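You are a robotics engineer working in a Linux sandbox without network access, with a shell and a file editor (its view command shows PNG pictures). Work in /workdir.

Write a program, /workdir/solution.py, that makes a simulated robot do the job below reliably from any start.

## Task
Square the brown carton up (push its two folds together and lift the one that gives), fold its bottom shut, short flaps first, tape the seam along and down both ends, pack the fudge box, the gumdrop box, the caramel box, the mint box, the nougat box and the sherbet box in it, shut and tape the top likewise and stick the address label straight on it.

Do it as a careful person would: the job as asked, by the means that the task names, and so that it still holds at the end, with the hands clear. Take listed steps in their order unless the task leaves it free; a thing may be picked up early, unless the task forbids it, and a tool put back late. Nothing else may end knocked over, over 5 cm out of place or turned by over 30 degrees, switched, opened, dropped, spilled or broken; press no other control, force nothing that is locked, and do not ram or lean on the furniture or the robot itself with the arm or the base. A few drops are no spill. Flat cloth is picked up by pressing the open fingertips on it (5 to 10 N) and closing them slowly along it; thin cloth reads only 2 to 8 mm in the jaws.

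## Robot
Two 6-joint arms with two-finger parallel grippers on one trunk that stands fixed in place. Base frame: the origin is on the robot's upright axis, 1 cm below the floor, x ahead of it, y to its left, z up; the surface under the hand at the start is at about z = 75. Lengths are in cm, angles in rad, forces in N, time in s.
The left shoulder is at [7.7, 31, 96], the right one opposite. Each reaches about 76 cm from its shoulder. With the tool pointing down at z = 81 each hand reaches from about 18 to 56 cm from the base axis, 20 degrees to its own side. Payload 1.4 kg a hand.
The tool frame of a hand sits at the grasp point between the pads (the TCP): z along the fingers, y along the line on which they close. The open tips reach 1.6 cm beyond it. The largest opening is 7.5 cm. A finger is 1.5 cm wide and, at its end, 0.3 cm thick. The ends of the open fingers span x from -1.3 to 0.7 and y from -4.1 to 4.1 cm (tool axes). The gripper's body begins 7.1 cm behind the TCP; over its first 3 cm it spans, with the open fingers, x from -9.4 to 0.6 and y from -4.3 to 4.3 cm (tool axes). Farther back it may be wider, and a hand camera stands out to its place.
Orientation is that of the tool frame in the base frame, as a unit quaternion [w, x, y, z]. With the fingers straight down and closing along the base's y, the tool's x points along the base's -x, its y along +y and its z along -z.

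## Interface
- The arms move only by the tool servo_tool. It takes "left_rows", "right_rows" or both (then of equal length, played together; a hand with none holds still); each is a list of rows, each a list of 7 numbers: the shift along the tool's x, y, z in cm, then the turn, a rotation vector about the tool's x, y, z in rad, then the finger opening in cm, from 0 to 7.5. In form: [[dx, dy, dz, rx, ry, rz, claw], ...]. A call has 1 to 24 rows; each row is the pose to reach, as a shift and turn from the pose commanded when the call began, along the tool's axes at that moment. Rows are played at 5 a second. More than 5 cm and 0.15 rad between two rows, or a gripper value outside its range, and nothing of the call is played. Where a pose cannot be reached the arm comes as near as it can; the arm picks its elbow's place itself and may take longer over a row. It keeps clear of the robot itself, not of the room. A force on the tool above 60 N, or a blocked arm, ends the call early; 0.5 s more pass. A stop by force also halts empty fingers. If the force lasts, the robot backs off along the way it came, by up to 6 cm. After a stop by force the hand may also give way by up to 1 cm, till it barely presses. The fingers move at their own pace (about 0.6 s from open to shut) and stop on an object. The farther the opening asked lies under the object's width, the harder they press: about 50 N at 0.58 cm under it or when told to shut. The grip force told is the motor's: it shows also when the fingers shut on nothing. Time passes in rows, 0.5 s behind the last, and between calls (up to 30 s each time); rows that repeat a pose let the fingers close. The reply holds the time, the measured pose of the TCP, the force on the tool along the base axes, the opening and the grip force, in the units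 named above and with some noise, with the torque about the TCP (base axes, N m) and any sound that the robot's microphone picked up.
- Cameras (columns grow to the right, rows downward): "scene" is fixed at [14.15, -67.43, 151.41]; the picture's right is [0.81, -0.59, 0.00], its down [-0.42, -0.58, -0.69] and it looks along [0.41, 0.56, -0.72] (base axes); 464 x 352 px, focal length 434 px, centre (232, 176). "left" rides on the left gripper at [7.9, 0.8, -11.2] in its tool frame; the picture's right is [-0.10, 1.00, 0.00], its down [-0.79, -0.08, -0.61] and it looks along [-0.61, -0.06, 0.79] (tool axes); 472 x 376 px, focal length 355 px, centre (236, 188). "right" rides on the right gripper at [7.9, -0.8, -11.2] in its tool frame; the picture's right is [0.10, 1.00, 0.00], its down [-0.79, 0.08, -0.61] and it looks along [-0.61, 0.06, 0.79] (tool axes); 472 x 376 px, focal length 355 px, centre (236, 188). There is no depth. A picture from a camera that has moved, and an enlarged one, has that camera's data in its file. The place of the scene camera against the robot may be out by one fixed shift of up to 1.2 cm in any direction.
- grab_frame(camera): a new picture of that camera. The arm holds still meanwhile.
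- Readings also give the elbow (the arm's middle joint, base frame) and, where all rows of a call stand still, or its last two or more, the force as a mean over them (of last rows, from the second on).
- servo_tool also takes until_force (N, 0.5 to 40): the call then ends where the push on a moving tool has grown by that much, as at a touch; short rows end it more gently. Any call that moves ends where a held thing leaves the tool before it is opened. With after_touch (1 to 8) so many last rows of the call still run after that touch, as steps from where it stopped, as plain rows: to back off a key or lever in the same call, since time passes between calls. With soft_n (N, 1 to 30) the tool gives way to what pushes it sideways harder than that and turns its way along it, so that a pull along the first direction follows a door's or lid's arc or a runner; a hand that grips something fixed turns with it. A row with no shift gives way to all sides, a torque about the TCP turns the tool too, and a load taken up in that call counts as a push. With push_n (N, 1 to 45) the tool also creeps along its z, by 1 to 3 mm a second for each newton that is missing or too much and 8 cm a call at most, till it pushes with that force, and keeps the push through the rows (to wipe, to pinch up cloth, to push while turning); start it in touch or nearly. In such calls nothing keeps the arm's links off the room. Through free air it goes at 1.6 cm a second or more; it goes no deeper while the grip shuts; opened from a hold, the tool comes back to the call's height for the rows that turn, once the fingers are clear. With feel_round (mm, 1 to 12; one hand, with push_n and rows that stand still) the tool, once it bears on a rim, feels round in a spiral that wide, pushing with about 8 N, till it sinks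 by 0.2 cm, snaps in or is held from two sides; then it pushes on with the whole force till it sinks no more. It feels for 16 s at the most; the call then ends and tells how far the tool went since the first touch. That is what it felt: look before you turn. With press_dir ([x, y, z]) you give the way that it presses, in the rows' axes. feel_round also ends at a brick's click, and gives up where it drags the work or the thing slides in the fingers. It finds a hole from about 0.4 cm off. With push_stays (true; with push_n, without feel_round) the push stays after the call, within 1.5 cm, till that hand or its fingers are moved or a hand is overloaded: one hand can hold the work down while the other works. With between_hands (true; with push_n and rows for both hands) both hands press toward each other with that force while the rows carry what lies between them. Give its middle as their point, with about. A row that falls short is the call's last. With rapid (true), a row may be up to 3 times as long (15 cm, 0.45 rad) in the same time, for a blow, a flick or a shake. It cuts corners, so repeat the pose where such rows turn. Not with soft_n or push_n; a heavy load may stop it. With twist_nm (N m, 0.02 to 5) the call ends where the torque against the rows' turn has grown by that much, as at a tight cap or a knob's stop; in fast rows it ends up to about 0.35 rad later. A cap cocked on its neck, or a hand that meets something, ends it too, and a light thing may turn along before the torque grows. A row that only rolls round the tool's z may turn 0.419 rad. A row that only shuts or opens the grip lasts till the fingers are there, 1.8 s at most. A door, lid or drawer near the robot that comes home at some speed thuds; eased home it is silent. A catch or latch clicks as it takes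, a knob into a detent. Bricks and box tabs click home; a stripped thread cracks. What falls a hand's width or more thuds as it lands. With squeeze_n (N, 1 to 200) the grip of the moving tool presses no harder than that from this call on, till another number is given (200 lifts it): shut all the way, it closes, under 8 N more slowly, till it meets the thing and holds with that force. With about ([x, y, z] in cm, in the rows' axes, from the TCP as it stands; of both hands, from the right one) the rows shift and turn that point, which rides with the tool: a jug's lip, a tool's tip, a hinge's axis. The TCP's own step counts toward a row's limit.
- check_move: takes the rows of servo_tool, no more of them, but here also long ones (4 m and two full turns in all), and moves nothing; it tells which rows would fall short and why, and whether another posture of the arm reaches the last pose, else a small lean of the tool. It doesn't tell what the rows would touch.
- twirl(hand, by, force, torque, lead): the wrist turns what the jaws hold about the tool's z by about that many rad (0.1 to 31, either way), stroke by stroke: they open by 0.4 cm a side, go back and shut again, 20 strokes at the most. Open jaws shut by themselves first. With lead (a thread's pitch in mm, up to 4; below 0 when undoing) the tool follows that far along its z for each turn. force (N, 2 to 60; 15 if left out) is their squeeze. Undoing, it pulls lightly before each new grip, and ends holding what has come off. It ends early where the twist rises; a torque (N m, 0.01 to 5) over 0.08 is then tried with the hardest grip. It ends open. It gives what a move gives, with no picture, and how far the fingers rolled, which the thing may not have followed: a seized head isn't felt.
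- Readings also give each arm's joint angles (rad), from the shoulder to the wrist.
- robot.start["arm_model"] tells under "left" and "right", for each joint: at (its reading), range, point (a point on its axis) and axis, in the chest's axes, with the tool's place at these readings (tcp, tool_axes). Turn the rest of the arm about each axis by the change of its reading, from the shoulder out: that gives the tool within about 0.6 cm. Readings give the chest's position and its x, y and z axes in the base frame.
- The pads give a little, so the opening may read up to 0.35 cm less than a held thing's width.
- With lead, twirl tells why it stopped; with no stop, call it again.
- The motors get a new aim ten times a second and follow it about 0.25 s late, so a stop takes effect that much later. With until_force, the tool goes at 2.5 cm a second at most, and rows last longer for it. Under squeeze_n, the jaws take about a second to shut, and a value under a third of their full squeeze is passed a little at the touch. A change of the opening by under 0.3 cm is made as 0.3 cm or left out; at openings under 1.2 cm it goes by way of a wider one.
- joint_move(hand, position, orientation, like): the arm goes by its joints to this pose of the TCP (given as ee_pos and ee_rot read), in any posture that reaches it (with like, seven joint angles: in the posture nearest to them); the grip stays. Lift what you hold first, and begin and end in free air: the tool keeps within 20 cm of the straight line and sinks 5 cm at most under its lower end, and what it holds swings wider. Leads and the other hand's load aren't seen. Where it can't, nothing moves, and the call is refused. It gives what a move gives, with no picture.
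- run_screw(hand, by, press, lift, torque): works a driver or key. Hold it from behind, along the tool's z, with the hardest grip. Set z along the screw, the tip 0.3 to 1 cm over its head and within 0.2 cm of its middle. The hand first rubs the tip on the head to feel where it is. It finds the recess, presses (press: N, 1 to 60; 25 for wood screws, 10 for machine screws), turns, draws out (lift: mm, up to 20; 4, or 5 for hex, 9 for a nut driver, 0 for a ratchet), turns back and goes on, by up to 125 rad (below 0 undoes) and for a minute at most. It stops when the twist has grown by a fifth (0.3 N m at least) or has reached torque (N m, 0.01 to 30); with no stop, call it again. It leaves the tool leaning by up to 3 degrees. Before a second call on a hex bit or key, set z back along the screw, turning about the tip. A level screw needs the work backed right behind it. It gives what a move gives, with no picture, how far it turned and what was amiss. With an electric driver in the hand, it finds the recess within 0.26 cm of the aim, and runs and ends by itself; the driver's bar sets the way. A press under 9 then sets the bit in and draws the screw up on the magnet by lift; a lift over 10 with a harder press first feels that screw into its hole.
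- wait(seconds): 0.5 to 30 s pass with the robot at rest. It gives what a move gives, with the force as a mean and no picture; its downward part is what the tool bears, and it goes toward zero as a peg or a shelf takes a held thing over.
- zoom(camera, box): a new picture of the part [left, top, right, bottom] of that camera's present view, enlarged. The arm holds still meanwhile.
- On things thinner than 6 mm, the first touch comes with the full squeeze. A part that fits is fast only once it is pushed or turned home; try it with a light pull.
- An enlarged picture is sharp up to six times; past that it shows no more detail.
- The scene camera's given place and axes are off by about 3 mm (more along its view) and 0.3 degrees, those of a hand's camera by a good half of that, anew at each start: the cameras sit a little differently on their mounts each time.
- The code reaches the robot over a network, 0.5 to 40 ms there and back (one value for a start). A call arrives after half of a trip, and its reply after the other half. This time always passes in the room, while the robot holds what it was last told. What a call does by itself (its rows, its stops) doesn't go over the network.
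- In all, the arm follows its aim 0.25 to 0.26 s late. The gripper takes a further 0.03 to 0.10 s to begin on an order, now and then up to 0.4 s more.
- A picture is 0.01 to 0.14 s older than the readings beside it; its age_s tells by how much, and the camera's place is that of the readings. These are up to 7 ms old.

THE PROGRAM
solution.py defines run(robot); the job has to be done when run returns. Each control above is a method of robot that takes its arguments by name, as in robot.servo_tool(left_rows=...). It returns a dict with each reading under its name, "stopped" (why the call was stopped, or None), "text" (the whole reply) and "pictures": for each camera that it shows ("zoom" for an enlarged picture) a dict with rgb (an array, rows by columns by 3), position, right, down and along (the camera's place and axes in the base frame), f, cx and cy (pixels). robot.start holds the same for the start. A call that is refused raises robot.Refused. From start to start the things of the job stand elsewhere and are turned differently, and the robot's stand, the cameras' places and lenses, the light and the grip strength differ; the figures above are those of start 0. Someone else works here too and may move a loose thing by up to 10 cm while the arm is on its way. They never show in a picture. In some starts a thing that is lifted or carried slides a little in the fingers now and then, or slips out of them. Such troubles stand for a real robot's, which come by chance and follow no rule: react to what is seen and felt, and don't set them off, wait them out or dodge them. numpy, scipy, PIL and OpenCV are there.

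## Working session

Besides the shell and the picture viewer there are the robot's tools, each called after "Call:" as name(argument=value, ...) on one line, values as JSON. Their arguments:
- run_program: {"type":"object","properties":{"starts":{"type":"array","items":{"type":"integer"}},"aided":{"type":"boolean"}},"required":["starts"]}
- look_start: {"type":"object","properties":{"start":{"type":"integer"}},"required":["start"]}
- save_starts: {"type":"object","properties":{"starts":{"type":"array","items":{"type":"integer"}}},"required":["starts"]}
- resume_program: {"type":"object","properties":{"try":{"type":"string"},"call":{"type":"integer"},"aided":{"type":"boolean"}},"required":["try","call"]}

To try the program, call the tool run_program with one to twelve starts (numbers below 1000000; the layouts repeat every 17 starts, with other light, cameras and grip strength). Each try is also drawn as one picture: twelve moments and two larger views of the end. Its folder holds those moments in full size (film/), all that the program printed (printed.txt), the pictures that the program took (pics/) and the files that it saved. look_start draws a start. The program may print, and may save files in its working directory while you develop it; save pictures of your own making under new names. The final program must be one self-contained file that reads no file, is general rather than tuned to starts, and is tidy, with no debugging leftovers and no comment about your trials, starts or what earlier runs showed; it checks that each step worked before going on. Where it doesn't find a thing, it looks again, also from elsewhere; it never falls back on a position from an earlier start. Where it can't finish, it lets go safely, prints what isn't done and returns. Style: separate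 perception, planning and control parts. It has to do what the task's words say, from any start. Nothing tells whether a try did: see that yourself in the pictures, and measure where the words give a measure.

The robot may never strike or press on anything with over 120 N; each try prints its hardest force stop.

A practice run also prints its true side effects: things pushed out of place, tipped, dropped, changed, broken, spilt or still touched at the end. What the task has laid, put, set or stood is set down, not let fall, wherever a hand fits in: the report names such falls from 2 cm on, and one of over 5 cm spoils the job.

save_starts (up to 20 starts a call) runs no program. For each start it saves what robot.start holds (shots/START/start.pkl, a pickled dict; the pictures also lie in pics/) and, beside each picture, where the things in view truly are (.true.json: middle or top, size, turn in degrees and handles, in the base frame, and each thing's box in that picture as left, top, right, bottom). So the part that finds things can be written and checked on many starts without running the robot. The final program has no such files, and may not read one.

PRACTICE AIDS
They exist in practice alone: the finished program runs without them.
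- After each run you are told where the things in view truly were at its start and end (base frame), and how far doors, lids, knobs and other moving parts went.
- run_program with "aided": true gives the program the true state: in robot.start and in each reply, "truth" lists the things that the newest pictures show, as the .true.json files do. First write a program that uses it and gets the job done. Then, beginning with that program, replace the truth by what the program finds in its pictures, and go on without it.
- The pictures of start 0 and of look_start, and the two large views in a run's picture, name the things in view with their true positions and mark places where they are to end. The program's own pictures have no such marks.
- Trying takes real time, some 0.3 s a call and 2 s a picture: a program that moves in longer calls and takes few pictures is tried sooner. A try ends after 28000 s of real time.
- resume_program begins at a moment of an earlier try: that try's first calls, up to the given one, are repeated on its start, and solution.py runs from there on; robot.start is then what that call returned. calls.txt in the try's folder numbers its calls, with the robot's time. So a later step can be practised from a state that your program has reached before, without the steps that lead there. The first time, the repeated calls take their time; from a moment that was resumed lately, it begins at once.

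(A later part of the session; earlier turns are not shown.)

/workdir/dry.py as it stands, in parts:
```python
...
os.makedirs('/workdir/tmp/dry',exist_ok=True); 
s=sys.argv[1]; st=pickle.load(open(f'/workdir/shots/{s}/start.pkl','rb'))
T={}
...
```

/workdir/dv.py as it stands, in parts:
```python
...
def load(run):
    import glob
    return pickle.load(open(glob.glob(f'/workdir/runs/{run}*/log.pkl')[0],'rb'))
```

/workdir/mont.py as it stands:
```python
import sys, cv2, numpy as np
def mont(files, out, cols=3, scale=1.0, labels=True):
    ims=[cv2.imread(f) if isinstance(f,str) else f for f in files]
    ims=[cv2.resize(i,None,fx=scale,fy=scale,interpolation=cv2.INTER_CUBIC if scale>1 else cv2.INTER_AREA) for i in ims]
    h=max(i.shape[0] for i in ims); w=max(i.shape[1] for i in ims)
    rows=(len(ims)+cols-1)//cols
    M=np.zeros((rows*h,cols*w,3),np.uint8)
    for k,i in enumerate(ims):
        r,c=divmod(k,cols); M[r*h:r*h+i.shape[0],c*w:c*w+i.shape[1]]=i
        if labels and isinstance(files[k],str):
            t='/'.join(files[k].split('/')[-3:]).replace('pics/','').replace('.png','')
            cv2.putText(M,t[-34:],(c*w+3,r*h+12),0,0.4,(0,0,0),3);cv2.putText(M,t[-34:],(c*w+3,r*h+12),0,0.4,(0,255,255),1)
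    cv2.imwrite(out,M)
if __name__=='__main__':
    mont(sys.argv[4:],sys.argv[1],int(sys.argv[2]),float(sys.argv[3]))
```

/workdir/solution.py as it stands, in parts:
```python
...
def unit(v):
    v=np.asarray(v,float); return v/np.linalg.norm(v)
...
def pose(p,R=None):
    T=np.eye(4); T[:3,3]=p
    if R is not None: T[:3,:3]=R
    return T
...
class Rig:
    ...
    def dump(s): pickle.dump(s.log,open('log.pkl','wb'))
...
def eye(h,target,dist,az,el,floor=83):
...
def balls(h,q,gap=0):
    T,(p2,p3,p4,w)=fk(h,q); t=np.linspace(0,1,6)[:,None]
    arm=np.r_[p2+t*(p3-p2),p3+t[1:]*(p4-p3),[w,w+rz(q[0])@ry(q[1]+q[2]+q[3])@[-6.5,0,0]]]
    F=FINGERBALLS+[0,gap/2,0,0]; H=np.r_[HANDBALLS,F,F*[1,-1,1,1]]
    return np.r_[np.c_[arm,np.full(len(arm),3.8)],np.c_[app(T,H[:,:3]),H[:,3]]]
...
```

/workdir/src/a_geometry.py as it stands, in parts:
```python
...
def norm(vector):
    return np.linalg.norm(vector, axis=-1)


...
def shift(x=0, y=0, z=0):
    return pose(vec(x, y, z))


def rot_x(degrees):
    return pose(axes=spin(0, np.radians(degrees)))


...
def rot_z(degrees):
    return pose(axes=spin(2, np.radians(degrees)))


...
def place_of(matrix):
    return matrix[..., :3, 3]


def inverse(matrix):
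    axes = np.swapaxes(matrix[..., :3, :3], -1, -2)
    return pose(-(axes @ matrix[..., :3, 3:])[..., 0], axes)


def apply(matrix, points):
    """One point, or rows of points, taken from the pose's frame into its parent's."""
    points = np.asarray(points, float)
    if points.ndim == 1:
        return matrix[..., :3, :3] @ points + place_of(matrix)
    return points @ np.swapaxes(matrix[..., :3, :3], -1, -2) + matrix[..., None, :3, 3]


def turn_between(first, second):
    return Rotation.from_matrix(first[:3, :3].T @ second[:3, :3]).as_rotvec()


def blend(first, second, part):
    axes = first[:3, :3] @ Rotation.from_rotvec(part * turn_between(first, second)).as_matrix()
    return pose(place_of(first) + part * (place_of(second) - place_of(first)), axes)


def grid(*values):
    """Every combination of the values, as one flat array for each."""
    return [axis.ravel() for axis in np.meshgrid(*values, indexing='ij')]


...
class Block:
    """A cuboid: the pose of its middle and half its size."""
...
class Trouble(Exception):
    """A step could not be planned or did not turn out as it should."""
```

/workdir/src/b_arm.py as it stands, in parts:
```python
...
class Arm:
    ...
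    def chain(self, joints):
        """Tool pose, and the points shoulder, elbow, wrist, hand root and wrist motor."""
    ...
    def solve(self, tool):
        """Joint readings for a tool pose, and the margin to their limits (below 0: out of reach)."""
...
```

```bash
cd /workdir; cat > src/c_things.py <<'E'
# =============================================================================================
# Models of the things
# =============================================================================================

CARD = 0.3          # thickness of the carton's card
FLAPS = 'NRFL'      # near, right, far and left, as the robot sees them; N and F are the long ones


@dataclass(frozen=True)
class Carton:
    """The carton. Its frame is on the table under its middle, x along its length to the right.

    The flap angles are those of the end that is worked on, from 0 (open) to 90 (shut). That end is
    on top, or faces the robot while the carton is lying. Fields may be arrays of guesses.
    """
    x: float
    y: float
    table: float
    yaw: float = -90.
    scale: float = 1.
    corner: float = 2.          # angle between the walls: 0 flat, 90 square
    N: float = 0.
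    R: float = 0.
    F: float = 0.
    L: float = 0.
    lying: bool = True
    other_end_shut: bool = False

    length = property(lambda self: 24.0 * self.scale)       # inside measures
    width = property(lambda self: 17.0 * self.scale)
    wall = property(lambda self: 10.1 * self.scale)
    flap = property(lambda self: self.width / 2)
    rim = property(lambda self: self.wall + (CARD / 2 if self.other_end_shut else self.flap))
    top = property(lambda self: self.rim + CARD / 2)        # of the shut long flaps
    end = property(lambda self: self.length / 2 + CARD)     # x of the right wall's outside
    frame = property(lambda self: shift(self.x, self.y, self.table) @ rot_z(self.yaw))

    def point(self, along, across, up):
        return apply(self.frame, vec(along, across, up))

    def span(self, name):
        return self.length if name in 'NF' else self.width

    def hinge(self, name):
        """Frame in the middle of a flap's crease: x along it, y inward, z along the open flap."""
        tube = self.frame
        if self.lying:
            whole = self.rim + self.flap
            tube = tube @ shift(0, whole / 2, CARD + self.width / 2 * sin(self.corner)) @ rot_x(90)
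        if name in 'FL':
            tube = tube @ rot_z(180)
        if name in 'NF':
            middle = shift(-self.width / 2 * cos(self.corner), -self.width / 2 * sin(self.corner), self.rim)
        else:
            middle = shift(self.length / 2, 0, self.rim - CARD) @ rot_z(self.corner)
        return tube @ middle @ shift(y=-CARD / 2)

    def flap_frame(self, name, angle=None):
        return self.hinge(name) @ rot_x(-np.asarray(getattr(self, name) if angle is None else angle))

    def panels(self):
        """Frame, half width and half height of the four walls and then of the four flaps."""
        heights = [self.rim if name in 'NF' else self.rim - 1.5 * CARD for name in FLAPS]
        walls = [(self.hinge(name) @ shift(z=-height / 2), self.span(name) / 2, height / 2)
                 for name, height in zip(FLAPS, heights)]
        return walls + [(self.flap_frame(name) @ shift(z=self.flap / 2), self.span(name) / 2 - CARD, self.flap / 2)
                        for name in FLAPS]

    def faces(self):
        outsides = [apply(frame, vec(wide, CARD / 2, high)[..., None, :] * CORNERS[FACES[2]])
                    for frame, wide, high in self.panels()]
        return np.stack(np.broadcast_arrays(*outsides), -3)

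    def blocks(self, without=''):
        return [Block(frame, vec(wide, CARD / 2, high))
                for name, (frame, wide, high) in zip('....' + FLAPS, self.panels()) if name not in without]


E
cat > src/d_vision.py <<'E'
# =============================================================================================
# Perception: fitting models to pictures
# =============================================================================================

def ramp(value, low, high):
    return np.clip((value - low) / (high - low), 0, 1)


class View:
    """A picture, its camera's pose, and where the robot may be in the way.

    A tint is (log red/green, log blue/green): shading hardly changes it.
    """

    def __init__(self, picture, frame):
        self.frame, self.focal = frame, picture['f']
        self.centre = np.array([picture['cx'], picture['cy']]) - 0.5
        self.level = np.log(cv2.GaussianBlur(picture['rgb'].astype(np.float32), (0, 0), 0.8) + 4)
        self.light = self.level.max(-1)
        self.tint = self.level[..., ::2] - self.level[..., 1:2]
        self.size = np.array(self.light.shape[::-1])
        self.hidden = np.zeros(self.light.shape, bool)

    def rays(self, pixels):
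        """Unit directions in the camera's frame."""
        slope = (pixels - self.centre) / self.focal
        return unit(vec(slope[..., 0], slope[..., 1], 1))

    def pixels(self, seen):
        """Pixels of points given in the camera's frame."""
        return seen[..., :2] / np.maximum(seen[..., 2:], 0.1) * self.focal + self.centre

    def project(self, points):
        return self.pixels(apply(inverse(self.frame), points))

    def on_level(self, pixels, height):
        rays = self.rays(pixels) @ self.frame[:3, :3].T
        return place_of(self.frame) + rays * (height - self.frame[2, 3]) / np.minimum(rays[..., 2:], -1e-3)

    def shows(self, pixels):
        return ((pixels >= 0) & (pixels <= self.size - 1)).all(-1)

    def sample(self, image, pixels):
        index = np.clip(np.rint(pixels), 0, self.size - 1).astype(int)
        return image[index[..., 1], index[..., 0]]

    def lattice(self, step=1):
        return np.dstack(np.meshgrid(np.arange(0, self.size[0], step), np.arange(0, self.size[1], step)))

    def hide(self, middles, radii):
        mask = self.hidden.astype(np.uint8)
        for seen, radius in zip(apply(inverse(self.frame), middles), radii):
            if seen[2] > 2 * radius:
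                size = self.focal * radius * norm(seen) / seen[2] ** 2
                cv2.circle(mask, np.rint(self.pixels(seen)).astype(int).tolist(), int(size), 1, -1)
        self.hidden = mask > 0


def beyond_outline(faces, rays):
    """By what angle each ray misses the outline of the faces (negative within it), in a camera's frame."""
    sides = unit(np.cross(faces, np.roll(faces, -1, -2)))
    sides *= -np.sign((sides * faces.mean(-2, keepdims=True)).sum(-1, keepdims=True))
    misses = sides.astype(np.float32).reshape(-1, 3) @ rays.astype(np.float32).T
    return misses.reshape(*sides.shape[:-1], -1).max(-2).min(-2)


def covered(faces, points):
    """Which points lie behind one of the rectangular faces, in a camera's frame."""
    origin = faces[..., 0, :]
    first, second = faces[..., 1, :] - origin, faces[..., 3, :] - origin
    axes = np.stack([np.cross(first, second), first / norm(first)[..., None] ** 2,
                     second / norm(second)[..., None] ** 2]).astype(np.float32)
    offsets = (axes * origin).sum(-1, keepdims=True).astype(np.float32)
    along = axes @ np.swapaxes(points, -1, -2).astype(np.float32)
    part = offsets[0] / (along[0] + 1e-9)
    within = (np.abs(part * along[1:] - offsets[1:] - 0.5) < 0.5).all(0)
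    return (within & (part > 0) & (part < 1 - 0.6 / norm(points)[..., None, :])).any(-2)


class Sighting:
    """What one view says about one thing.

    `likeness` gives for each pixel how much it looks like the thing: from -1, over 0 where the
    picture cannot tell, to 1.
    """

    def __init__(self, view, likeness):
        self.view = view
        self.likeness = np.where(view.hidden, np.maximum(likeness, 0), likeness).astype(np.float32)

    def attend(self, points, slack):
        """Prepare to score guesses that lie within `slack` of the points."""
        view = self.view
        self.density = view.focal / norm(points.mean(0) - place_of(view.frame))
        pixels = view.project(points)
        low = np.clip(pixels.min(0) - slack * self.density, 0, view.size - 1)
        high = np.clip(pixels.max(0) + slack * self.density, low + 1, view.size)
        step = max(1., np.sqrt(np.prod(high - low) / 1500))
        spots = np.stack(grid(np.arange(low[0], high[0], step), np.arange(low[1], high[1], step)), -1)
        spots += np.random.default_rng(0).uniform(-0.5, 0.5, spots.shape) * step
        self.rays = view.rays(spots)
        self.gains = view.sample(cv2.GaussianBlur(self.likeness, (0, 0), step / 4), spots) * (step / self.density) ** 2
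        slopes = [cv2.Sobel(view.level, cv2.CV_32F, *order, scale=1 / 8) for order in ((1, 0), (0, 1))]
        reach = max(1, int(0.2 * self.density))
        self.edges = np.stack([cv2.GaussianBlur(
            cv2.dilate(ramp(np.abs(slopes[0] * np.float32(cos(angle)) + slopes[1] * np.float32(sin(angle))).max(-1),
                            0.015, 0.06) * ~view.hidden, np.ones((2 * reach + 1,) * 2)), (0, 0), reach)
            for angle in range(0, 180, 30)]) - 0.3 * ~view.hidden

    def score(self, faces):
        """For each guess: the area of likeness that it covers, and the length of edges that it explains."""
        seen = apply(inverse(self.view.frame), faces)
        area = (beyond_outline(seen, self.rays) < 0) @ self.gains
        starts = seen.reshape(len(seen), -1, 1, 3)
        runs = np.roll(seen, -1, -2).reshape(starts.shape) - starts
        points = starts + runs * np.linspace(0.1, 0.9, 5)[:, None]
        pixels = self.view.pixels(points)
        ways = pixels[:, :, 3:4] - pixels[:, :, 2:3]
        bins = np.rint(np.arctan2(ways[..., 0], -ways[..., 1]) * 6 / np.pi).astype(int) % 6
        index = np.clip(np.rint(pixels), 0, self.view.size - 1).astype(int)
        shown = self.view.shows(pixels) & ~covered(seen, points.reshape(len(seen), -1, 3)).reshape(pixels.shape[:-1])
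        length = (self.edges[bins, index[..., 1], index[..., 0]] * shown * norm(ways)).sum((1, 2)) / self.density
        return area + 0.3 * length

    def contour(self, near=None, most=250):
        """Rays along the border of what looks like the thing, where nothing hides it."""
        inside = (self.likeness > 0).astype(np.uint8)
        inside = cv2.morphologyEx(inside, cv2.MORPH_OPEN, np.ones((3, 3)))
        border = (inside > cv2.erode(inside, np.ones((3, 3)))) & (cv2.erode(self.likeness, np.ones((5, 5))) < -0.4)
        pixels = np.argwhere(border & ~self.view.hidden)[:, ::-1]
        smooth = cv2.GaussianBlur(self.likeness, (0, 0), 1.)
        slope = np.stack([self.view.sample(cv2.Sobel(smooth, cv2.CV_32F, *order, scale=1 / 8), pixels)
                          for order in ((1, 0), (0, 1))], -1)
        depth = np.clip(self.view.sample(smooth, pixels) / (norm(slope) + 1e-6), -2, 2)
        rays = self.view.rays(pixels - depth[:, None] * unit(slope))
        if near is not None:
            faces, slack = near
            seen = apply(inverse(self.view.frame), faces)
            rays = rays[np.abs(beyond_outline(seen, rays)) * norm(seen).mean() < slack]
        return rays[::len(rays) // most + 1]


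def varied(thing, names, values):
    return replace(thing, **dict(zip(names, np.moveaxis(values, -1, 0))))


def search(thing, spread, sightings, rounds=12, crowd=120):
    """Vary the fields named in `spread` until the thing fits the sightings; gives it and its score."""
    names, sigma = list(spread), np.array(list(spread.values()), float)
    start = np.array([getattr(thing, name) for name in names], float)
    for sighting in sightings:
        sighting.attend(thing.faces().reshape(-1, 3), 3 + 2 * spread.get('x', 0))

    def scores(guesses):
        faces = varied(thing, names, guesses).faces()
        return sum(sighting.score(faces) for sighting in sightings) - 0.1 * norm((guesses - start) / sigma) ** 2

    dice = np.random.default_rng(0)
    guesses = np.vstack([start, start + sigma * dice.normal(size=(3 * crowd, len(names)))])
    values = scores(guesses)
    for reach in np.geomspace(0.7, 0.06, rounds):
        best = np.argsort(-values)[:crowd // 8]
        steps = dice.standard_t(2, size=(crowd, len(names))) * (dice.random((crowd, len(names))) < 0.5)
        first, second, third = guesses[dice.choice(best, (3, crowd))]
        fresh = first + 0.5 * (second - third) * dice.random((crowd, 1)) + 0.6 * reach * sigma * steps
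        fresh = np.clip(fresh, start - 3 * sigma, start + 3 * sigma)
        guesses, values = np.vstack([guesses[best], fresh]), np.r_[values[best], scores(fresh)]
    return varied(thing, names, guesses[values.argmax()]), values.max()


def refine(thing, spread, sightings):
    """Lay the outline of a nearly placed thing onto its contours."""
    names, sigma = list(spread), np.array(list(spread.values()), float)
    start = np.array([getattr(thing, name) for name in names], float)
    contours = [(inverse(sighting.view.frame), sighting.contour((thing.faces(), 1.))) for sighting in sightings]

    def misses(steps):
        faces = varied(thing, names, start + sigma * steps).faces()
        seen = [apply(camera, faces) for camera, _ in contours]
        return np.concatenate([beyond_outline(faces, rays) * norm(faces).mean() / 0.15
                               for faces, (_, rays) in zip(seen, contours)])

    return varied(thing, names, start + sigma * robust_fit(misses, len(names)))


def robust_fit(misses, count, scales=(2, 1, 1, 1)):
    """Gauss-Newton steps for values of unit spread; misses far beyond the present scale count little."""
    values = np.zeros(count)
    for scale in scales:
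        miss = misses(values)
        slopes = np.stack([misses(values + 0.01 * step) - miss for step in np.eye(count)], -1) / 0.01
        weighted = slopes.T * 0.2 / (scale ** 2 + miss ** 2)
        values = values - np.linalg.solve(weighted @ slopes + np.eye(count), weighted @ miss + values)
    return values


def agreement(thing, sighting):
    """The share of the thing's visible outline that looks like it, and the share of it that is visible."""
    view, corners = sighting.view, thing.faces().reshape(-1, 3)
    pixels = np.clip(view.project(corners), -view.size, 2 * view.size)
    spots = np.stack(grid(*np.linspace(pixels.min(0), pixels.max(0), 40).T), -1)
    spots = spots[beyond_outline(apply(inverse(view.frame), thing.faces()), view.rays(spots)) < 0]
    likeness = view.sample(sighting.likeness, spots) * view.shows(spots)
    return (likeness > 0).sum() / max(1, (likeness != 0).sum()), (likeness != 0).sum() / max(1, len(spots))


CARTON_TINT = np.array([0.20, -0.33])


def like_tint(view, tint, tolerance, palest=0.5, deepest=2.):
    """Likeness to a colour whose tint may be off sideways by the tolerance, and paler or deeper."""
    depth = view.tint @ (tint / (tint @ tint))
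    off = np.abs(view.tint @ (unit(tint)[::-1] * [1, -1]))
    return 2 * np.minimum.reduce([ramp(depth, palest - 0.25, palest + 0.25), ramp(depth, deepest + 0.3, deepest - 0.3),
                                  ramp(off, 1.5 * tolerance, 0.5 * tolerance)]) - 1


def sight_carton(view, tint=CARTON_TINT):
    """Dark pixels, as in the carton's inside or on the robot, have no tint to go by."""
    return Sighting(view, like_tint(view, tint, 0.13) * ramp(view.light, 3.6, 4.1))


def patches(mask, least):
    """Pixel lists of the mask's connected patches, largest first."""
    count, labels, stats, _ = cv2.connectedComponentsWithStats(mask.astype(np.uint8))
    order = 1 + np.argsort(-stats[1:, cv2.CC_STAT_AREA])
    return [np.argwhere(labels == label)[:, ::-1] for label in order[:8] if stats[label, cv2.CC_STAT_AREA] >= least]


def find_flat_carton(view, table):
    """The brown patch at table height, in front of the robot, that is most like the flat carton."""
    sighting, fits = sight_carton(view), []
    for patch in patches(cv2.erode(sighting.likeness, np.ones((5, 5))) > 0.5, 300)[:4]:
        x, y, _ = np.median(view.on_level(patch, table), 0)
        if 15 < x < 70 and abs(y) < 45:
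            fits.append(search(Carton(x, y, table), dict(x=4, y=6, yaw=15), [sighting], rounds=8))
    if fits:
        carton = refine(max(fits, key=lambda fit: fit[1])[0], dict(x=2, y=2, yaw=3, table=1), [sighting])
        match, visible = agreement(carton, sighting)
        if match > 0.9 and visible > 0.5:
            return carton
    return None


E
cat > build <<'E'
#!/bin/bash
# ./build [final | extra files]
cd /workdir
if [ "$1" = final ]; then cat src/[a-y]_*.py > solution.py; else cat src/[a-z]_*.py "$@" > solution.py; fi
python3 -m py_compile solution.py
E
chmod +x build; cat > S.py <<'E'
import glob,pickle,json,time,sys,os
for _f in sorted(glob.glob('/workdir/src/[a-z]_*.py')): exec(compile(open(_f).read(),_f,'exec'))
from mont import mont
np.set_printoptions(precision=2,suppress=True,linewidth=170)
def shot(s):
    T={}
    for f in glob.glob(f'/workdir/shots/{s}/pics/*.true.json'):
        for t in json.load(open(f))['things']: T[t['name']]=t
    return pickle.load(open(f'/workdir/shots/{s}/start.pkl','rb')),T
def draw(view,things,base=None,col=(255,255,0)):
    im=np.clip(np.exp(view.level)-4,0,255).astype(np.uint8)[...,::-1].copy() if base is None else base
    if base is None: im[cv2.morphologyEx(view.hidden.astype(np.uint8),cv2.MORPH_GRADIENT,np.ones((2,2)))>0]=(255,0,255)
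    for t in things:
        if t is None: continue
        for q in view.project(t.faces()): cv2.polylines(im,[np.clip(q*16,-1e6,1e6).astype(np.int32)],True,col,1,cv2.LINE_AA,4)
    return im
def grey3(a): return np.repeat(((a+1)*127).astype(np.uint8)[...,None],3,2)
E
cat > tmp/f1.py <<'E'
from S import *
for s in list(range(14))+[15,16,17,18,20,35,1003,5000,77777,123456]:
    st,T=shot(s); p=st['pictures']['scene']; v=View(p,pose(p['position'],np.c_[p['right'],p['down'],p['along']])); v.tint-=np.median(v.tint,(0,1))
    for h in HANDS:
        w,x,y,z=st[h+'_ee_rot']; a=Arm(h); c,r=a.balls(a.solve(pose(st[h+'_ee_pos'],Rotation.from_quat([x,y,z,w]).as_matrix()))[0],7.5); v.hide(c,r+1.2)
    t0=time.time(); c=find_flat_carton(v,74.5); t=T['brown carton']; m=apply(pose(t['centre'])@rot_z(t['yaw']),[8.5,0,0])
    print(s,None if c is None else np.round([c.x-m[0],c.y-m[1],c.table-t['foot_top_z'][0],c.yaw-t['yaw']],1),round(time.time()-t0,1),end=' | ')
E
export PYTHONPATH=$PYTHONPATH:.; python3 tmp/f1.py
```

```text
0 [-0.1  1.3 -0.1  0.5] 0.2 | 1 [-0.3  0.2 -0.3 -0.4] 0.2 | 2 [ 0.9 -0.1 -0.5  0.1] 0.1 | 3 [-0.2 -1.1  0.1  0.3] 0.2 | 4 [-0.4 -0.1 -0.7 -0.4] 0.1 | 5 [ 1.   0.1 -1.  -0.6] 0.1 | 6 [-0.5 -0.3 -0.2  0.4] 0.2 | 7 [-0.4 -0.2 -1.2 -0.6] 0.2 | 8 [-0.2  0.6 -0.1 -0.2] 0.1 | 9 [0.7 0.8 0.7 0.3] 0.1 | 10 [ 0.1 -0.4  0.4  0.1] 0.2 | 11 [3.1 1.1 0.1 1.8] 0.2 | 12 [-0.2 -1.  -0.5 -0.3] 0.2 | 13 [-0.1 -0.5  0.5  0.2] 0.2 | 15 [-0.4  1.4  0.3  0.2] 0.2 | 16 [-0.1 -0.1  0.5  0.2] 0.2 | 17 [ 0.8 -1.   0.3  0.4] 0.2 | 18 [-0.7 -1.5 -0.3  0. ] 0.2 | 20 [ 0.4  0.5 -0.7  0.8] 0.1 | 35 [ 1.4  0.4 -0.8 -0.2] 0.2 | 1003 [-0.8 -0.1  0.8  0.4] 0.2 | 5000 [0.9 0.6 0.2 0.1] 0.2 | 77777 [ 0.8 -0.4 -0.3  0.5] 0.1 | 123456 [-0.3 -1.1  0.8 -0.2] 0.1 | 
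```

```bash
cd /workdir; cat > src/f_planning.py <<'E'
# =============================================================================================
# Planning: postures and routes that keep clear of things
# =============================================================================================

ATTITUDES = pose(axes=Rotation.random(24000, random_state=1).as_matrix())
ATTITUDES = ATTITUDES[ATTITUDES[:, 2, 2] < 0.1]         # the fingers never need to point up
TRUNK = Block(shift(0, 0, 135), np.array([7, 7, 45]))


@dataclass(frozen=True)
class Room:
    """What an arm has to keep clear of."""
    table: float
    blocks: tuple = ()
    balls: tuple = ()

    def plus(self, *blocks):
        return replace(self, blocks=self.blocks + blocks)

    def clearances(self, middles, radii):
        """For each ball."""
        distance = middles[..., 2] - self.table
        for block in (PEDESTAL, TRUNK, *self.blocks):
            distance = np.minimum(distance, block.distance(middles))
        for middle, radius in zip(*self.balls):
            distance = np.minimum(distance, norm(middles - middle) - radius - 1.5)
        return distance - radii


def rate_paths(arm, paths, rooms, gap, touching=2, load=None):
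    """Comfort of each path of tool poses: its joint margin, or less where it passes close to a thing.

    `rooms` is one room, or one for each pose. The last `touching` balls of the fingers may touch.
    """
    joints, margins = arm.solve(paths)
    comfort = np.minimum(margins.min(-1), 0.35)
    comfort[np.abs(np.diff(joints, axis=-2, prepend=joints[:, :1])).max((-1, -2)) > 2] = -1
    for index in range(paths.shape[1]):
        room = rooms[index] if isinstance(rooms, list) else rooms
        alive = comfort > 0
        clearances = room.clearances(*arm.balls(joints[alive, index], gap, load))[:, :-touching or None]
        comfort[alive] = np.minimum(comfort[alive], 0.15 + 0.2 * clearances.min(-1))
    return np.where(comfort > 0, comfort, -np.inf)


def best_of(comfort, what):
    if not np.isfinite(comfort).any():
        raise Trouble(f'no way to {what}')
    return int(np.argmax(comfort))


def plan_route(arm, start, goal, room, gap, load):
    """Joint postures from start to goal that keep 3 cm clear, less only near ends that are closer."""
    ends = np.array([start, goal])
    end_places = place_of(arm.tool(ends))
    end_clearances = room.clearances(*arm.balls(ends, gap, load))

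    def slack(corners):
        parts = (1 - np.cos(np.linspace(0, np.pi, 22)))[:, None] / 2
        joints = corners[:, :-1, None] + parts * np.diff(corners, axis=1)[:, :, None]
        tool, (shoulder, _, _, root, _) = arm.chain(joints)
        away = norm(place_of(tool)[..., None, :] - end_places)
        wanted = np.minimum(3, (end_clearances - 0.3 + 0.2 * away[..., None]).min(-2))
        wanted = np.minimum(wanted, 1 + 0.2 * away.min(-1, keepdims=True))
        ahead = ((root - shoulder) * unit(shoulder - place_of(arm.base))).sum(-1) - 6
        return np.minimum((room.clearances(*arm.balls(joints, gap, load)) - wanted).min(-1), ahead).min((1, 2))

    dice = np.random.default_rng(0)
    best = np.linspace(start, goal, 4)
    best_slack = slack(best[None])[0]
    for attempt, spread in enumerate(np.linspace(0.15, 1, 24)):
        if best_slack >= 0:
            break
        if attempt % 3 == 2:
            middles = best[1:3] + dice.normal(0, 0.1, (40, 2, 6))
        else:
            parts = dice.uniform([[0], [0.6]], [[0.4], [1]], (40, 2, 1))
            lift = dice.uniform(0, 1.5 * spread, (40, 1, 1)) * [0, -0.6, -0.4, 0.3, 0, 0]
            middles = start + parts * (goal - start) + lift + dice.normal(0, 0.4 * spread, (40, 2, 6))
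        middles = np.clip(middles, JOINT_RANGE[0] + [0.8, 0.6, 0.5, 0.1, 0.1, 0.1], JOINT_RANGE[1] - [0.8, *[0.1] * 5])
        corners = np.concatenate([np.tile(start, (40, 1, 1)), middles, np.tile(goal, (40, 1, 1))], 1)
        slacks = slack(corners)
        index = np.argmax(100 * np.minimum(slacks, 0) - norm(np.diff(corners, axis=1)).sum(1))
        if slacks[index] > best_slack:
            best, best_slack = corners[index], slacks[index]
    if best_slack < -1:
        raise Trouble('no clear route for the arm')
    return np.vstack([np.linspace(first, second, int(np.abs(second - first).max() / 0.01) + 2)
                      for first, second in zip(best, best[1:])])


def hand_camera(hand):
    """The camera's pose in the tool frame."""
    along, right = unit([-0.61, 0.06 * SIDE[hand], 0.79]), unit([0.1 * SIDE[hand], 1, 0])
    right = unit(right - along * (along @ right))
    return pose([7.9, -0.8 * SIDE[hand], -11.2], np.c_[right, np.cross(along, right), along])


def viewpoints(hand, arm, target, distances, room, steepness=45):
    """Postures from which the hand's camera looks past the fingertips at the target."""
    camera = hand_camera(hand)
    sight = ATTITUDES[:, :3, :3] @ camera[:3, :3] @ unit([0, -0.2, 1])
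    steep = sight[:, 2] < -sin(steepness)
    ranges = np.random.default_rng(0).uniform(*distances, (steep.sum(), 1))
    tools = pose(target - sight[steep] * ranges, ATTITUDES[steep, :3, :3]) @ pose(-place_of(camera))
    joints, margins = arm.solve(tools)
    joints = joints[(margins > 0.12) & (np.abs(joints[:, 0]) < 1.3) & (joints[:, 1] > -0.3)]
    return joints[room.clearances(*arm.balls(joints, OPEN)).min(-1) > 3.5]


def spread_out(choices, start):
    """One posture from each set, all as unlike as can be, in an order that is short to travel."""
    chosen = [start]
    for joints in choices:
        if len(joints):
            chosen.append(joints[norm((joints[:, None] - chosen) * [1, 1, 1, 1, 1, 0.5]).min(1).argmax()])
    tour, left = chosen[:1], chosen[1:]
    while left:
        tour.append(left.pop(int(np.argmin(norm(left - tour[-1])))))
    return tour[1:]


E
cat > src/h_control.py <<'E'
# =============================================================================================
# Control: driving the two arms
# =============================================================================================

class Hands:
    """Moves the tools to true poses; the arm models turn these into what the motors should read."""

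    def __init__(self, robot):
        self.robot = robot
        self.reading = dict(robot.start)
        self.ideal = {hand: Arm(hand) for hand in HANDS}
        self.arm = dict(self.ideal)
        self.order = {hand: self.read_pose(hand) for hand in HANDS}
        self.gap = dict.fromkeys(HANDS, OPEN)
        self.load = dict.fromkeys(HANDS)

    def call(self, control, **arguments):
        try:
            reply = getattr(self.robot, control)(**arguments)
        except self.robot.Refused as refusal:
            raise Trouble(f'{control} was refused: {refusal}') from refusal
        self.reading.update(reply)
        return reply

    def read_pose(self, hand):
        w, x, y, z = self.reading[f'{hand}_ee_rot']
        return pose(self.reading[f'{hand}_ee_pos'], Rotation.from_quat([x, y, z, w]).as_matrix())

    def joints(self, hand):
        return self.ideal[hand].solve(self.read_pose(hand))[0]

    def ordered_joints(self, hand):
        return self.ideal[hand].solve(self.order[hand])[0]

    def tool(self, hand):
        return self.arm[hand].tool(self.joints(hand))

    def fingertip(self, hand):
        return apply(self.tool(hand), FINGERTIP)

    def opening(self, hand):
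        return self.reading[f'{hand}_finger_gap']

    def balls(self, hand):
        return self.arm[hand].balls(self.joints(hand), self.opening(hand), self.load[hand])

    def pressing(self, hand, tool, force):
        return self.arm[hand].pressing(tool, force)

    def wait(self, seconds):
        self.call('wait', seconds=seconds)

    def move(self, step=3., turn=0.13, **goals):
        """Straight through the poses given for each hand, by at most `step` and `turn` a row."""
        corners = {hand: [self.order[hand]] for hand in goals}
        for hand, tools in goals.items():
            joints, margins = self.arm[hand].solve(np.reshape(tools, (-1, 4, 4)))
            if margins.min() < -0.08:
                raise Trouble(f'a pose is out of the {hand} arm\'s reach')
            corners[hand] += list(self.ideal[hand].tool(np.clip(joints, *JOINT_RANGE)))
        paths = {hand: [] for hand in goals}
        for legs in zip(*(zip(poses, poses[1:]) for poses in corners.values())):
            count = 1 + int(max(max(norm(place_of(second) - place_of(first)) / step,
                                    norm(turn_between(first, second)) / turn) for first, second in legs))
            for hand, leg in zip(goals, legs):
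                paths[hand] += [blend(*leg, (index + 1) / count) for index in range(count)]
        self.play(paths)

    def play(self, paths, **options):
        count = len(next(iter(paths.values())))
        for batch in np.array_split(np.arange(count), -(-count // 24)):
            rows = {f'{hand}_rows': [self.row(hand, path[index]) for index in batch] for hand, path in paths.items()}
            stopped = self.call('servo_tool', **rows, **options)['stopped']
            for hand, path in paths.items():
                self.order[hand] = self.read_pose(hand) if stopped else path[batch[-1]]
            if stopped:
                raise Trouble(f'a move was stopped: {stopped}')

    def row(self, hand, target):
        offset = apply(inverse(self.order[hand]), place_of(target))
        return [*offset.tolist(), *turn_between(self.order[hand], target).tolist(), float(self.gap[hand])]

    def grip(self, squeeze=200, **gaps):
        gaps = {hand: gap for hand, gap in gaps.items() if gap != self.gap[hand]}
        if gaps:
            self.gap.update(gaps)
            self.play({hand: [self.order[hand]] * (1 if squeeze == 200 else 6) for hand in gaps}, squeeze_n=squeeze)

    def settle(self, **goals):
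        """Make up for what friction and sag keep the free tools off their goals."""
        self.move(**{hand: self.arm[hand].tool(self.ordered_joints(hand) + self.arm[hand].solve(goal)[0]
                                               - self.joints(hand)) for hand, goal in goals.items()})

    def travel(self, hand, goal, room, step=4.5):
        """To a tool pose or a posture, round whatever is in the room."""
        arm = self.arm[hand]
        if goal.ndim == 2:
            goal, margin = arm.solve(goal)
            if margin < -0.03:
                raise Trouble(f'a goal is out of the {hand} arm\'s reach')
        start = self.ordered_joints(hand)
        if np.abs(goal - start).max() < 0.003:
            return
        room = replace(room, balls=self.balls(OTHER[hand]))
        poses = self.ideal[hand].tool(plan_route(arm, start, goal, room, self.opening(hand), self.load[hand]))
        path = [poses[0]]
        for before, after in zip(poses, poses[1:]):
            if norm(place_of(after) - place_of(path[-1])) > step or norm(turn_between(path[-1], after)) > 0.032 * step:
                path.append(before)
        self.play({hand: path[1:] + [poses[-1]]})


E
cat > tmp/f2.py <<'E'
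from S import *
cams=np.array([shot(s)[0]['pictures']['scene']['position'] for s in os.listdir('shots')]); print(cams.min(0),cams.max(0))
P=vec(*grid([32,44,56],[-25,-10,5,20],[75,88,100])); out=[]
for q0,q1,q2,q3 in zip(*grid([0,.4,.8,1.2,1.6],[-.6,-.3,0,.3],[1.6,2,2.4],[.3,.8,1.3])):
    o=[]
    for h in HANDS:
        a=Arm(h); q=np.array([-SIDE[h]*q0,q1,q2,q3,0,0]); c,r=a.balls(q,0); d=P[None]-cams[:,None]; u=unit(d); w=c[None,None]-cams[:,None,None]; t=(w*u[:,:,None]).sum(-1)
        o.append(((norm(w-t[...,None]*u[:,:,None])<r+.5)&(t<norm(d)[...,None])).any(-1).mean(1))
    T,(s,e,w,root,m)=a.chain(q)
    if T[2,3]>96 and norm((root-s)[:2])>9: out.append((round((o[0]+o[1]).mean(),3),round((o[0]+o[1]).max(),2),q0,q1,q2,q3,*T[:3,3].round()))
for q0 in (0,.4,.8,1.2,1.6): print(np.array(sorted(o for o in out if o[2]==q0)[:2]))
E
PYTHONPATH=$PYTHONPATH:. python3 tmp/f2.py
```

```text
[ -18.21 -106.66  136.47] [ 42.47 109.84 225.09]
[[  0.09   0.39   0.    -0.6    1.6    0.3   35.   -30.   138.  ]
 [  0.11   0.39   0.    -0.6    1.6    0.8   33.   -30.   126.  ]]
[[  0.14   0.53   0.4   -0.6    1.6    0.3   33.   -41.   138.  ]
 [  0.17   0.53   0.4   -0.6    1.6    0.8   31.   -40.   126.  ]]
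[[  0.13   0.56   0.8   -0.6    2.     1.3   17.   -42.   104.  ]
 [  0.15   0.61   0.8   -0.6    1.6    0.3   26.   -51.   138.  ]]
[[  0.03   0.33   1.2   -0.6    2.     1.3   12.   -45.   104.  ]
 [  0.04   0.28   1.2   -0.6    2.4    0.3   17.   -59.   102.  ]]
[[  0.    0.    1.6  -0.6   2.    1.3   6.  -46.  104. ]
 [  0.    0.    1.6  -0.6   2.4   0.3   5.  -61.  102. ]]
```

```bash
cd /workdir; cat > src/z_dev.py <<'E'
# ---- development harness (not in the final build) ----
import pickle, time, traceback
np.set_printoptions(precision=2, suppress=True, linewidth=160)
class Spy:
    def __init__(s, robot):
        s.r=robot; s.start=robot.start; s.Refused=robot.Refused; s.n=0; s.truth={}; s.fresh={}; s.log=[]; s.take(robot.start); s.said=set(); s.pics=0
    def take(s, r):
        s.last=r
        if 'truth' in r: s.fresh={t['name']:t for t in r['truth']}; s.truth.update(s.fresh)
    def __getattr__(s, name):
        def f(**k):
            s.n+=1; r=getattr(s.r,name)(**k); s.take(r)
            if name in('grab_frame','zoom'): s.pics+=1
            for l in r['text'].split('\n'):
                if not l.startswith(('left_','right_','clock','chest','left joints allow','right joints allow')) and 'times; it has' not in l and l.strip() and l!='taken' and 'rip' not in l.split(): print(f'   [{s.n}]',l[:140])
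            return r
        return f
E
cat > exp/d1.py <<'E'
def run(robot):
    spy=Spy(robot); H=Hands(spy); log=[]
    rest=lambda h:np.array([-SIDE[h]*1.55,-.5,1.95,1.1,0,0])
    def pic(cam,tag,box=None):
        r=H.call('grab_frame',camera=cam) if box is None else H.call('zoom',camera=cam,box=box)
        p=r['pictures'][cam if box is None else 'zoom']; log.append(dict(cam=cam,tag=tag,pic=p,q={h:H.joints(h) for h in HANDS},gap={h:H.opening(h) for h in HANDS})); return p
    for h in HANDS: H.travel(h,rest(h),Room(84))
    p=pic('scene','full'); v=View(p,pose(p['position'],np.c_[p['right'],p['down'],p['along']])); v.tint-=np.median(v.tint,(0,1))
    v.hidden|=beyond_outline(apply(inverse(v.frame),PEDESTAL.faces()),v.rays(v.lattice().reshape(-1,2))).reshape(v.hidden.shape)<.015
    c=find_flat_carton(v,74.5)
    for a,b in zip(*grid([0,184],[0,140])): pic('scene','quad',[int(a),int(b),int(a+280),int(b+212)])
    room=Room(c.table+7,(Block(shift(c.x+24+30,0,100),vec(30,100,60)),))
    H.grip(left=0,right=0)
    for h in HANDS:
        s=SIDE[h]; pts=[c.point(a*s,b,0) for a,b in [(17,10),(17,-10),(-17,10),(-17,-10),(17,10),(17,-10),(-10,0),(10,0),(0,0)]]
        for q in spread_out([viewpoints(h,H.arm[h],P,(25,45),room) for P in pts],rest(h)): H.travel(h,q,room); pic(h,'cal')
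        pts=[(-32,-8),(-32,14),(-12,20)] if h=='left' else [(36,-5),(36,10),(24,20)]
        H.grip(**{h:7.5})
        for q in spread_out([viewpoints(h,H.arm[h],vec(c.x+b,c.y-a,c.table),(30,42),room,55) for a,b in pts],H.joints(h)): H.travel(h,q,room); pic(h,'things')
        H.travel(h,rest(h),room)
    pickle.dump(dict(log=log,truth=spy.truth),open('log.pkl','wb')); print(len(log),spy.n)
E
./build exp/d1.py; cat > fake.py <<'E'
"""kinematic stand-in robot"""
from S import *
class Fake:
    class Refused(Exception): pass
    def __init__(s,n):
        s.start,T=shot(n); s.start['truth']=list(T.values()); s.r=dict(s.start); s.T={}; s.t=0
        for h in HANDS:
            w,x,y,z=s.r[h+'_ee_rot']; s.T[h]=pose(s.r[h+'_ee_pos'],Rotation.from_quat([x,y,z,w]).as_matrix())
    def __getattr__(s,n):
        def f(**k):
            for h in HANDS:
                if h+'_rows' in k:
                    A=np.array(k[h+'_rows']); assert 1<=len(A)<=24; P=[np.eye(4)]+[pose(a[:3],Rotation.from_rotvec(a[3:6]).as_matrix()) for a in A]
                    for a,b in zip(P,P[1:]): assert norm(a[:3,3]-b[:3,3])<=5 and norm(turn_between(a,b))<=.15
                    T=s.T[h]=s.T[h]@P[-1]; s.r[h+'_ee_pos']=T[:3,3].tolist(); x,y,z,w=Rotation.from_matrix(T[:3,:3]).as_quat(); s.r[h+'_ee_rot']=[w,x,y,z]; s.r[h+'_finger_gap']=A[-1,6]
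            s.r['pictures']={**s.start['pictures'],'zoom':s.start['pictures']['scene']}; s.r['text']=''; s.r['stopped']=None; return dict(s.r)
        return f
if __name__=='__main__':
    m={'__name__':'__main__'}; exec(open('/workdir/solution.py').read(),m); os.chdir('/workdir/tmp/dry')
    for n in sys.argv[1:]: t=time.time(); m['run'](Fake(int(n))); print(n,round(time.time()-t,1))
E
PYTHONPATH=$PYTHONPATH:. python3 fake.py 0 3 11 14
```

```text
29 63
0 0.7
29 64
3 0.7
29 63
11 0.8
29 65
14 0.9
```

Call:
run_program(starts=[0,3,11,12], aided=true)

```text
start 0: the program ran to its end; ended at 97 s after 63 calls; force stops 0; side effects: none; picture: runs/043_start0/film.png
truly, at the start (base frame, cm): brown carton middle [47.1, -13.5, 75.1], turned -98.0 degrees; fudge box middle [38.7, 12.8, 76.7], turned -3.0 degrees; brown carton inside top [42.6, -12.9, 83.8], turned -98.0 degrees; gumdrop box middle [43.8, 29.8, 76.4], turned -14.0 degrees; caramel box middle [67.9, 15.6, 76.6], turned -75.0 degrees; mint box middle [53.1, 19.8, 76.1], turned 42.0 degrees; nougat box middle [74.0, -3.4, 76.4], turned -162.0 degrees; sherbet box middle [66.1, 30.1, 76.5], turned 49.0 degrees; address label middle [63.0, -40.9, 82.5], turned -94.0 degrees; brown carton left bottom flap middle [38.6, -8.8, 75.8], turned to 0.0 degrees (shut 90.0, open 0.0); brown carton front bottom flap middle [37.8, -12.2, 75.1], turned to 0.0 degrees (shut 90.0, open 0.0); brown carton left wall middle [47.5, -10.0, 75.8], turned to 2.0 degrees (shut 90.0, open 0.0); brown carton back bottom flap middle [35.5, -29.1, 76.1], turned to 0.0 degrees (shut 90.0, open 0.0); brown carton right bottom flap middle [35.4, -32.6, 75.4], turned to -0.0 degrees (shut 90.0, open 0.0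); brown carton back wall middle [44.8, -30.3, 76.1], turned to 178.0 degrees (shut 90.0, open 0.0); brown carton left top flap middle [56.4, -11.2, 75.8], turned to 0.0 degrees (shut 90.0, open 0.0)
truly, at the end (base frame, cm): fudge box middle [38.7, 12.8, 76.7], turned -3.0 degrees; brown carton inside top [42.6, -12.9, 83.8], turned -98.0 degrees; gumdrop box middle [43.8, 29.8, 76.4], turned -14.0 degrees; caramel box middle [67.9, 15.6, 76.6], turned -75.0 degrees; mint box middle [53.1, 19.8, 76.1], turned 42.0 degrees; nougat box middle [74.0, -3.4, 76.4], turned -162.0 degrees; sherbet box middle [66.1, 30.1, 76.5], turned 49.0 degrees; address label middle [63.0, -40.9, 82.5], turned -94.0 degrees
truly, parts that move: brown carton left bottom flap turns from 90 (shut) to 0 (open) degrees: 0 at the start, 0 to 0 on the way, 0 at the end; brown carton front bottom flap turns from 90 (shut) to 0 (open) degrees: 0 at the start, 0 to 0 on the way, 0 at the end; brown carton left wall turns from 90 (shut) to 0 (open) degrees: 2 at the start, 2 to 2 on the way, 2 at the end; brown carton back bottom flap turns from 90 (shut) to 0 (open) degrees: 0 at the start, 0 to 0 on the way, 0 at the end; brown carton right bottom flap turns from 90 (shut) to 0 (open) degrees: -0 at the start, -0 to -0 on the way, -0 at the end; brown carton back wall turns from 90 (shut) to 0 (open) degrees: 178 at the start, 178 to 178 on the way, 178 at the end; brown carton left top flap turns from 90 (shut) to 0 (open) degrees: 0 at the start, 0 to 0 on the way, 0 at the end; brown carton front top flap turns from 90 (shut) to 0 (open) degrees: 0 at the start, 0 to 0 on the way, 0 at the end
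29 63

start 3: the program ran to its end; ended at 97 s after 64 calls; force stops 0; side effects: none; picture: runs/043_start3/film.png
truly, at the start (base frame, cm): brown carton middle [49.7, 18.0, 75.0], turned -86.0 degrees; fudge box middle [40.7, 34.8, 76.5], turned 86.0 degrees; brown carton inside top [45.2, 17.6, 83.7], turned -86.0 degrees; gumdrop box middle [27.9, 14.9, 76.2], turned -171.0 degrees; caramel box middle [46.1, 46.8, 76.4], turned -153.0 degrees; mint box middle [56.2, 37.7, 75.9], turned 46.0 degrees; nougat box middle [30.0, 36.3, 76.2], turned -84.0 degrees; sherbet box middle [57.1, 48.2, 76.3], turned -173.0 degrees; address label middle [69.7, -22.1, 82.3], turned -104.0 degrees; brown carton back bottom flap middle [41.6, 0.3, 76.0], turned to 0.0 degrees (shut 90.0, open 0.0); brown carton right bottom flap middle [42.2, -3.1, 75.3], turned to -0.0 degrees (shut 90.0, open 0.0); brown carton front bottom flap middle [40.3, 17.3, 75.0], turned to 0.0 degrees (shut 90.0, open 0.0); brown carton left bottom flap middle [40.4, 20.8, 75.7], turned to 0.0 degrees (shut 90.0, open 0.0); brown carton back wall middle [50.9, 1.0, 76.0], turned to 178.0 degrees (shut 90.0, open 0.0); brown carton left wall middle [49.4, 21.5, 75.7], turned to 2.0 degrees (shut 90.0, open 0.0); brown carton back top flap middle [60.3, 1.7, 76.0], turned to 0.0 degrees (shut 90.0, open 0.0)
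truly, at the end (base frame, cm): brown carton middle [49.7, 18.0, 75.0], turned -86.0 degrees; fudge box middle [40.7, 34.8, 76.5], turned 86.0 degrees; brown carton inside top [45.2, 17.6, 83.7], turned -86.0 degrees; gumdrop box middle [27.9, 14.9, 76.2], turned -171.0 degrees; caramel box middle [46.1, 46.8, 76.4], turned -153.0 degrees; mint box middle [56.2, 37.7, 75.9], turned 46.0 degrees; nougat box middle [30.0, 36.3, 76.2], turned -84.0 degrees; sherbet box middle [57.1, 48.2, 76.3], turned -173.0 degrees; address label middle [69.7, -22.1, 82.3], turned -104.0 degrees
truly, parts that move: brown carton back bottom flap turns from 90 (shut) to 0 (open) degrees: 0 at the start, 0 to 0 on the way, 0 at the end; brown carton right bottom flap turns from 90 (shut) to 0 (open) degrees: -0 at the start, -0 to -0 on the way, -0 at the end; brown carton front bottom flap turns from 90 (shut) to 0 (open) degrees: 0 at the start, 0 to 0 on the way, 0 at the end; brown carton left bottom flap turns from 90 (shut) to 0 (open) degrees: 0 at the start, 0 to 0 on the way, 0 at the end; brown carton back wall turns from 90 (shut) to 0 (open) degrees: 178 at the start, 178 to 178 on the way, 178 at the end; brown carton left wall turns from 90 (shut) to 0 (open) degrees: 2 at the start, 2 to 2 on the way, 2 at the end; brown carton back top flap turns from 90 (shut) to 0 (open) degrees: 0 at the start, 0 to 0 on the way, 0 at the end; brown carton left top flap turns from 90 (shut) to 0 (open) degrees: 0 at the start, 0 to 0 on the way, 0 at the end
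29 64

start 11: the program crashed; ended at 7 s after 7 calls; force stops 0; side effects: none; picture: runs/043_start11/film.png
truly, at the start (base frame, cm): brown carton middle [30.4, -11.6, 74.4], turned -94.0 degrees; fudge box middle [28.5, 24.2, 75.8], turned 90.0 degrees; brown carton inside top [25.9, -11.3, 83.1], turned -94.0 degrees; gumdrop box middle [47.1, 22.3, 75.6], turned -13.0 degrees; caramel box middle [51.7, -19.5, 75.7], turned 85.0 degrees; mint box middle [56.7, 6.0, 75.3], turned -159.0 degrees; nougat box middle [55.8, 17.9, 75.6], turned 116.0 degrees; sherbet box middle [56.7, -3.8, 75.6], turned -142.0 degrees; address label middle [45.9, -48.3, 81.7], turned -94.0 degrees; brown carton back wall middle [29.2, -28.6, 75.4], turned to 178.0 degrees (shut 90.0, open 0.0); brown carton back top flap middle [38.6, -29.2, 75.4], turned to 0.0 degrees (shut 90.0, open 0.0); brown carton right wall middle [29.0, -32.1, 74.7], turned to 2.0 degrees (shut 90.0, open 0.0); brown carton right top flap middle [38.0, -32.7, 74.7], turned to -0.0 degrees (shut 90.0, open 0.0); brown carton front top flap middle [39.7, -12.3, 74.4], turned to 0.0 degrees (shut 90.0, open 0.0); brown carton back bottom flap middle [19.9, -27.9, 75.4], turned to 0.0 degrees (shut 90.0, open 0.0); brown carton left wall middle [30.6, -8.1, 75.1], turned to 2.0 degrees (shut 90.0, open 0.0)
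truly, at the end (base frame, cm): brown carton middle [30.4, -11.6, 74.4], turned -94.0 degrees; fudge box middle [28.5, 24.2, 75.8], turned 90.0 degrees; gumdrop box middle [47.1, 22.3, 75.6], turned -13.0 degrees; caramel box middle [51.7, -19.5, 75.7], turned 85.0 degrees; mint box middle [56.7, 6.0, 75.3], turned -159.0 degrees; nougat box middle [55.8, 17.9, 75.6], turned 116.0 degrees; sherbet box middle [56.7, -3.8, 75.6], turned -142.0 degrees; address label middle [45.9, -48.3, 81.7], turned -94.0 degrees; red tape gun middle [29.0, -60.2, 77.1], turned 6.0 degrees; brown carton right bottom flap middle [20.0, -31.5, 74.7], turned to -0.0 degrees (shut 90.0, open 0.0); brown carton back bottom flap middle [19.9, -27.9, 75.4], turned to 0.0 degrees (shut 90.0, open 0.0); brown carton right wall middle [29.0, -32.1, 74.7], turned to 2.0 degrees (shut 90.0, open 0.0); brown carton back wall middle [29.2, -28.6, 75.4], turned to 178.0 degrees (shut 90.0, open 0.0)
truly, parts that move: brown carton back wall turns from 90 (shut) to 0 (open) degrees: 178 at the start, 178 to 178 on the way, 178 at the end; brown carton back top flap turns from 90 (shut) to 0 (open) degrees: 0 at the start, 0 to 0 on the way, 0 at the end; brown carton right wall turns from 90 (shut) to 0 (open) degrees: 2 at the start, 2 to 2 on the way, 2 at the end; brown carton right top flap turns from 90 (shut) to 0 (open) degrees: -0 at the start, -0 to -0 on the way, -0 at the end; brown carton front top flap turns from 90 (shut) to 0 (open) degrees: 0 at the start, 0 to 0 on the way, 0 at the end; brown carton back bottom flap turns from 90 (shut) to 0 (open) degrees: 0 at the start, 0 to 0 on the way, 0 at the end; brown carton left wall turns from 90 (shut) to 0 (open) degrees: 2 at the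 start, 2 to 2 on the way, 2 at the end; brown carton right bottom flap turns from 90 (shut) to 0 (open) degrees: -0 at the start, -0 to -0 on the way, -0 at the end
Traceback (most recent call last):
  File "solution.py", line 818, in run
    room=Room(c.table+7,(Block(shift(c.x+24+30,0,100),vec(30,100,60)),))
              ^^^^^^^
AttributeError: 'NoneType' object has no attribute 'table'

start 12: the program ran to its end; ended at 93 s after 62 calls; force stops 0; side effects: none; picture: runs/043_start12/film.png
truly, at the start (base frame, cm): brown carton middle [34.1, -14.7, 74.4], turned -96.0 degrees; fudge box middle [34.0, 10.4, 75.9], turned 105.0 degrees; brown carton inside top [29.7, -14.2, 83.1], turned -96.0 degrees; gumdrop box middle [49.0, 21.6, 75.6], turned -122.0 degrees; caramel box middle [59.3, -8.4, 75.8], turned -159.0 degrees; mint box middle [60.1, 9.9, 75.3], turned -52.0 degrees; nougat box middle [27.5, 20.9, 75.6], turned 156.0 degrees; sherbet box middle [51.2, 4.9, 75.7], turned 179.0 degrees; address label middle [48.0, -51.9, 81.7], turned -96.0 degrees; brown carton left wall middle [34.5, -11.2, 75.1], turned to 2.0 degrees (shut 90.0, open 0.0); brown carton back wall middle [32.2, -31.5, 75.4], turned to 178.0 degrees (shut 90.0, open 0.0); brown carton front top flap middle [43.5, -15.7, 74.4], turned to 0.0 degrees (shut 90.0, open 0.0); brown carton front bottom flap middle [24.8, -13.6, 74.4], turned to 0.0 degrees (shut 90.0, open 0.0); brown carton left top flap middle [43.5, -12.2, 75.1], turned to 0.0 degrees (shut 90.0, open 0.0); brown carton left bottom flap middle [25.6, -10.2, 75.1], turned to 0.0 degrees (shut 90.0, open 0.0); brown carton back top flap middle [41.5, -32.6, 75.4], turned to 0.0 degrees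 (shut 90.0, open 0.0)
truly, at the end (base frame, cm): brown carton middle [34.1, -14.7, 74.4], turned -96.0 degrees; fudge box middle [34.0, 10.4, 75.9], turned 105.0 degrees; brown carton inside top [29.7, -14.2, 83.1], turned -96.0 degrees; gumdrop box middle [49.0, 21.6, 75.6], turned -122.0 degrees; caramel box middle [59.3, -8.4, 75.8], turned -159.0 degrees; mint box middle [60.1, 9.9, 75.3], turned -52.0 degrees; nougat box middle [27.5, 20.9, 75.6], turned 156.0 degrees; sherbet box middle [51.2, 4.9, 75.7], turned 179.0 degrees; address label middle [48.0, -51.9, 81.7], turned -96.0 degrees; red tape gun middle [30.6, -63.2, 77.1], turned 4.0 degrees; brown carton back bottom flap middle [22.9, -30.5, 75.4], turned to 0.0 degrees (shut 90.0, open 0.0)
truly, parts that move: brown carton left wall turns from 90 (shut) to 0 (open) degrees: 2 at the start, 2 to 2 on the way, 2 at the end; brown carton back wall turns from 90 (shut) to 0 (open) degrees: 178 at the start, 178 to 178 on the way, 178 at the end; brown carton front top flap turns from 90 (shut) to 0 (open) degrees: 0 at the start, 0 to 0 on the way, 0 at the end; brown carton front bottom flap turns from 90 (shut) to 0 (open) degrees: 0 at the start, 0 to 0 on the way, 0 at the end; brown carton left top flap turns from 90 (shut) to 0 (open) degrees: 0 at the start, 0 to 0 on the way, 0 at the end; brown carton left bottom flap turns from 90 (shut) to 0 (open) degrees: 0 at the start, 0 to 0 on the way, 0 at the end; brown carton back top flap turns from 90 (shut) to 0 (open) degrees: 0 at the start, 0 to 0 on the way, 0 at the end; brown carton back bottom flap turns from 90 (shut) to 0 (open) degrees: 0 at the start, 0 to 0 on the way, 0 at the end
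29 62
```

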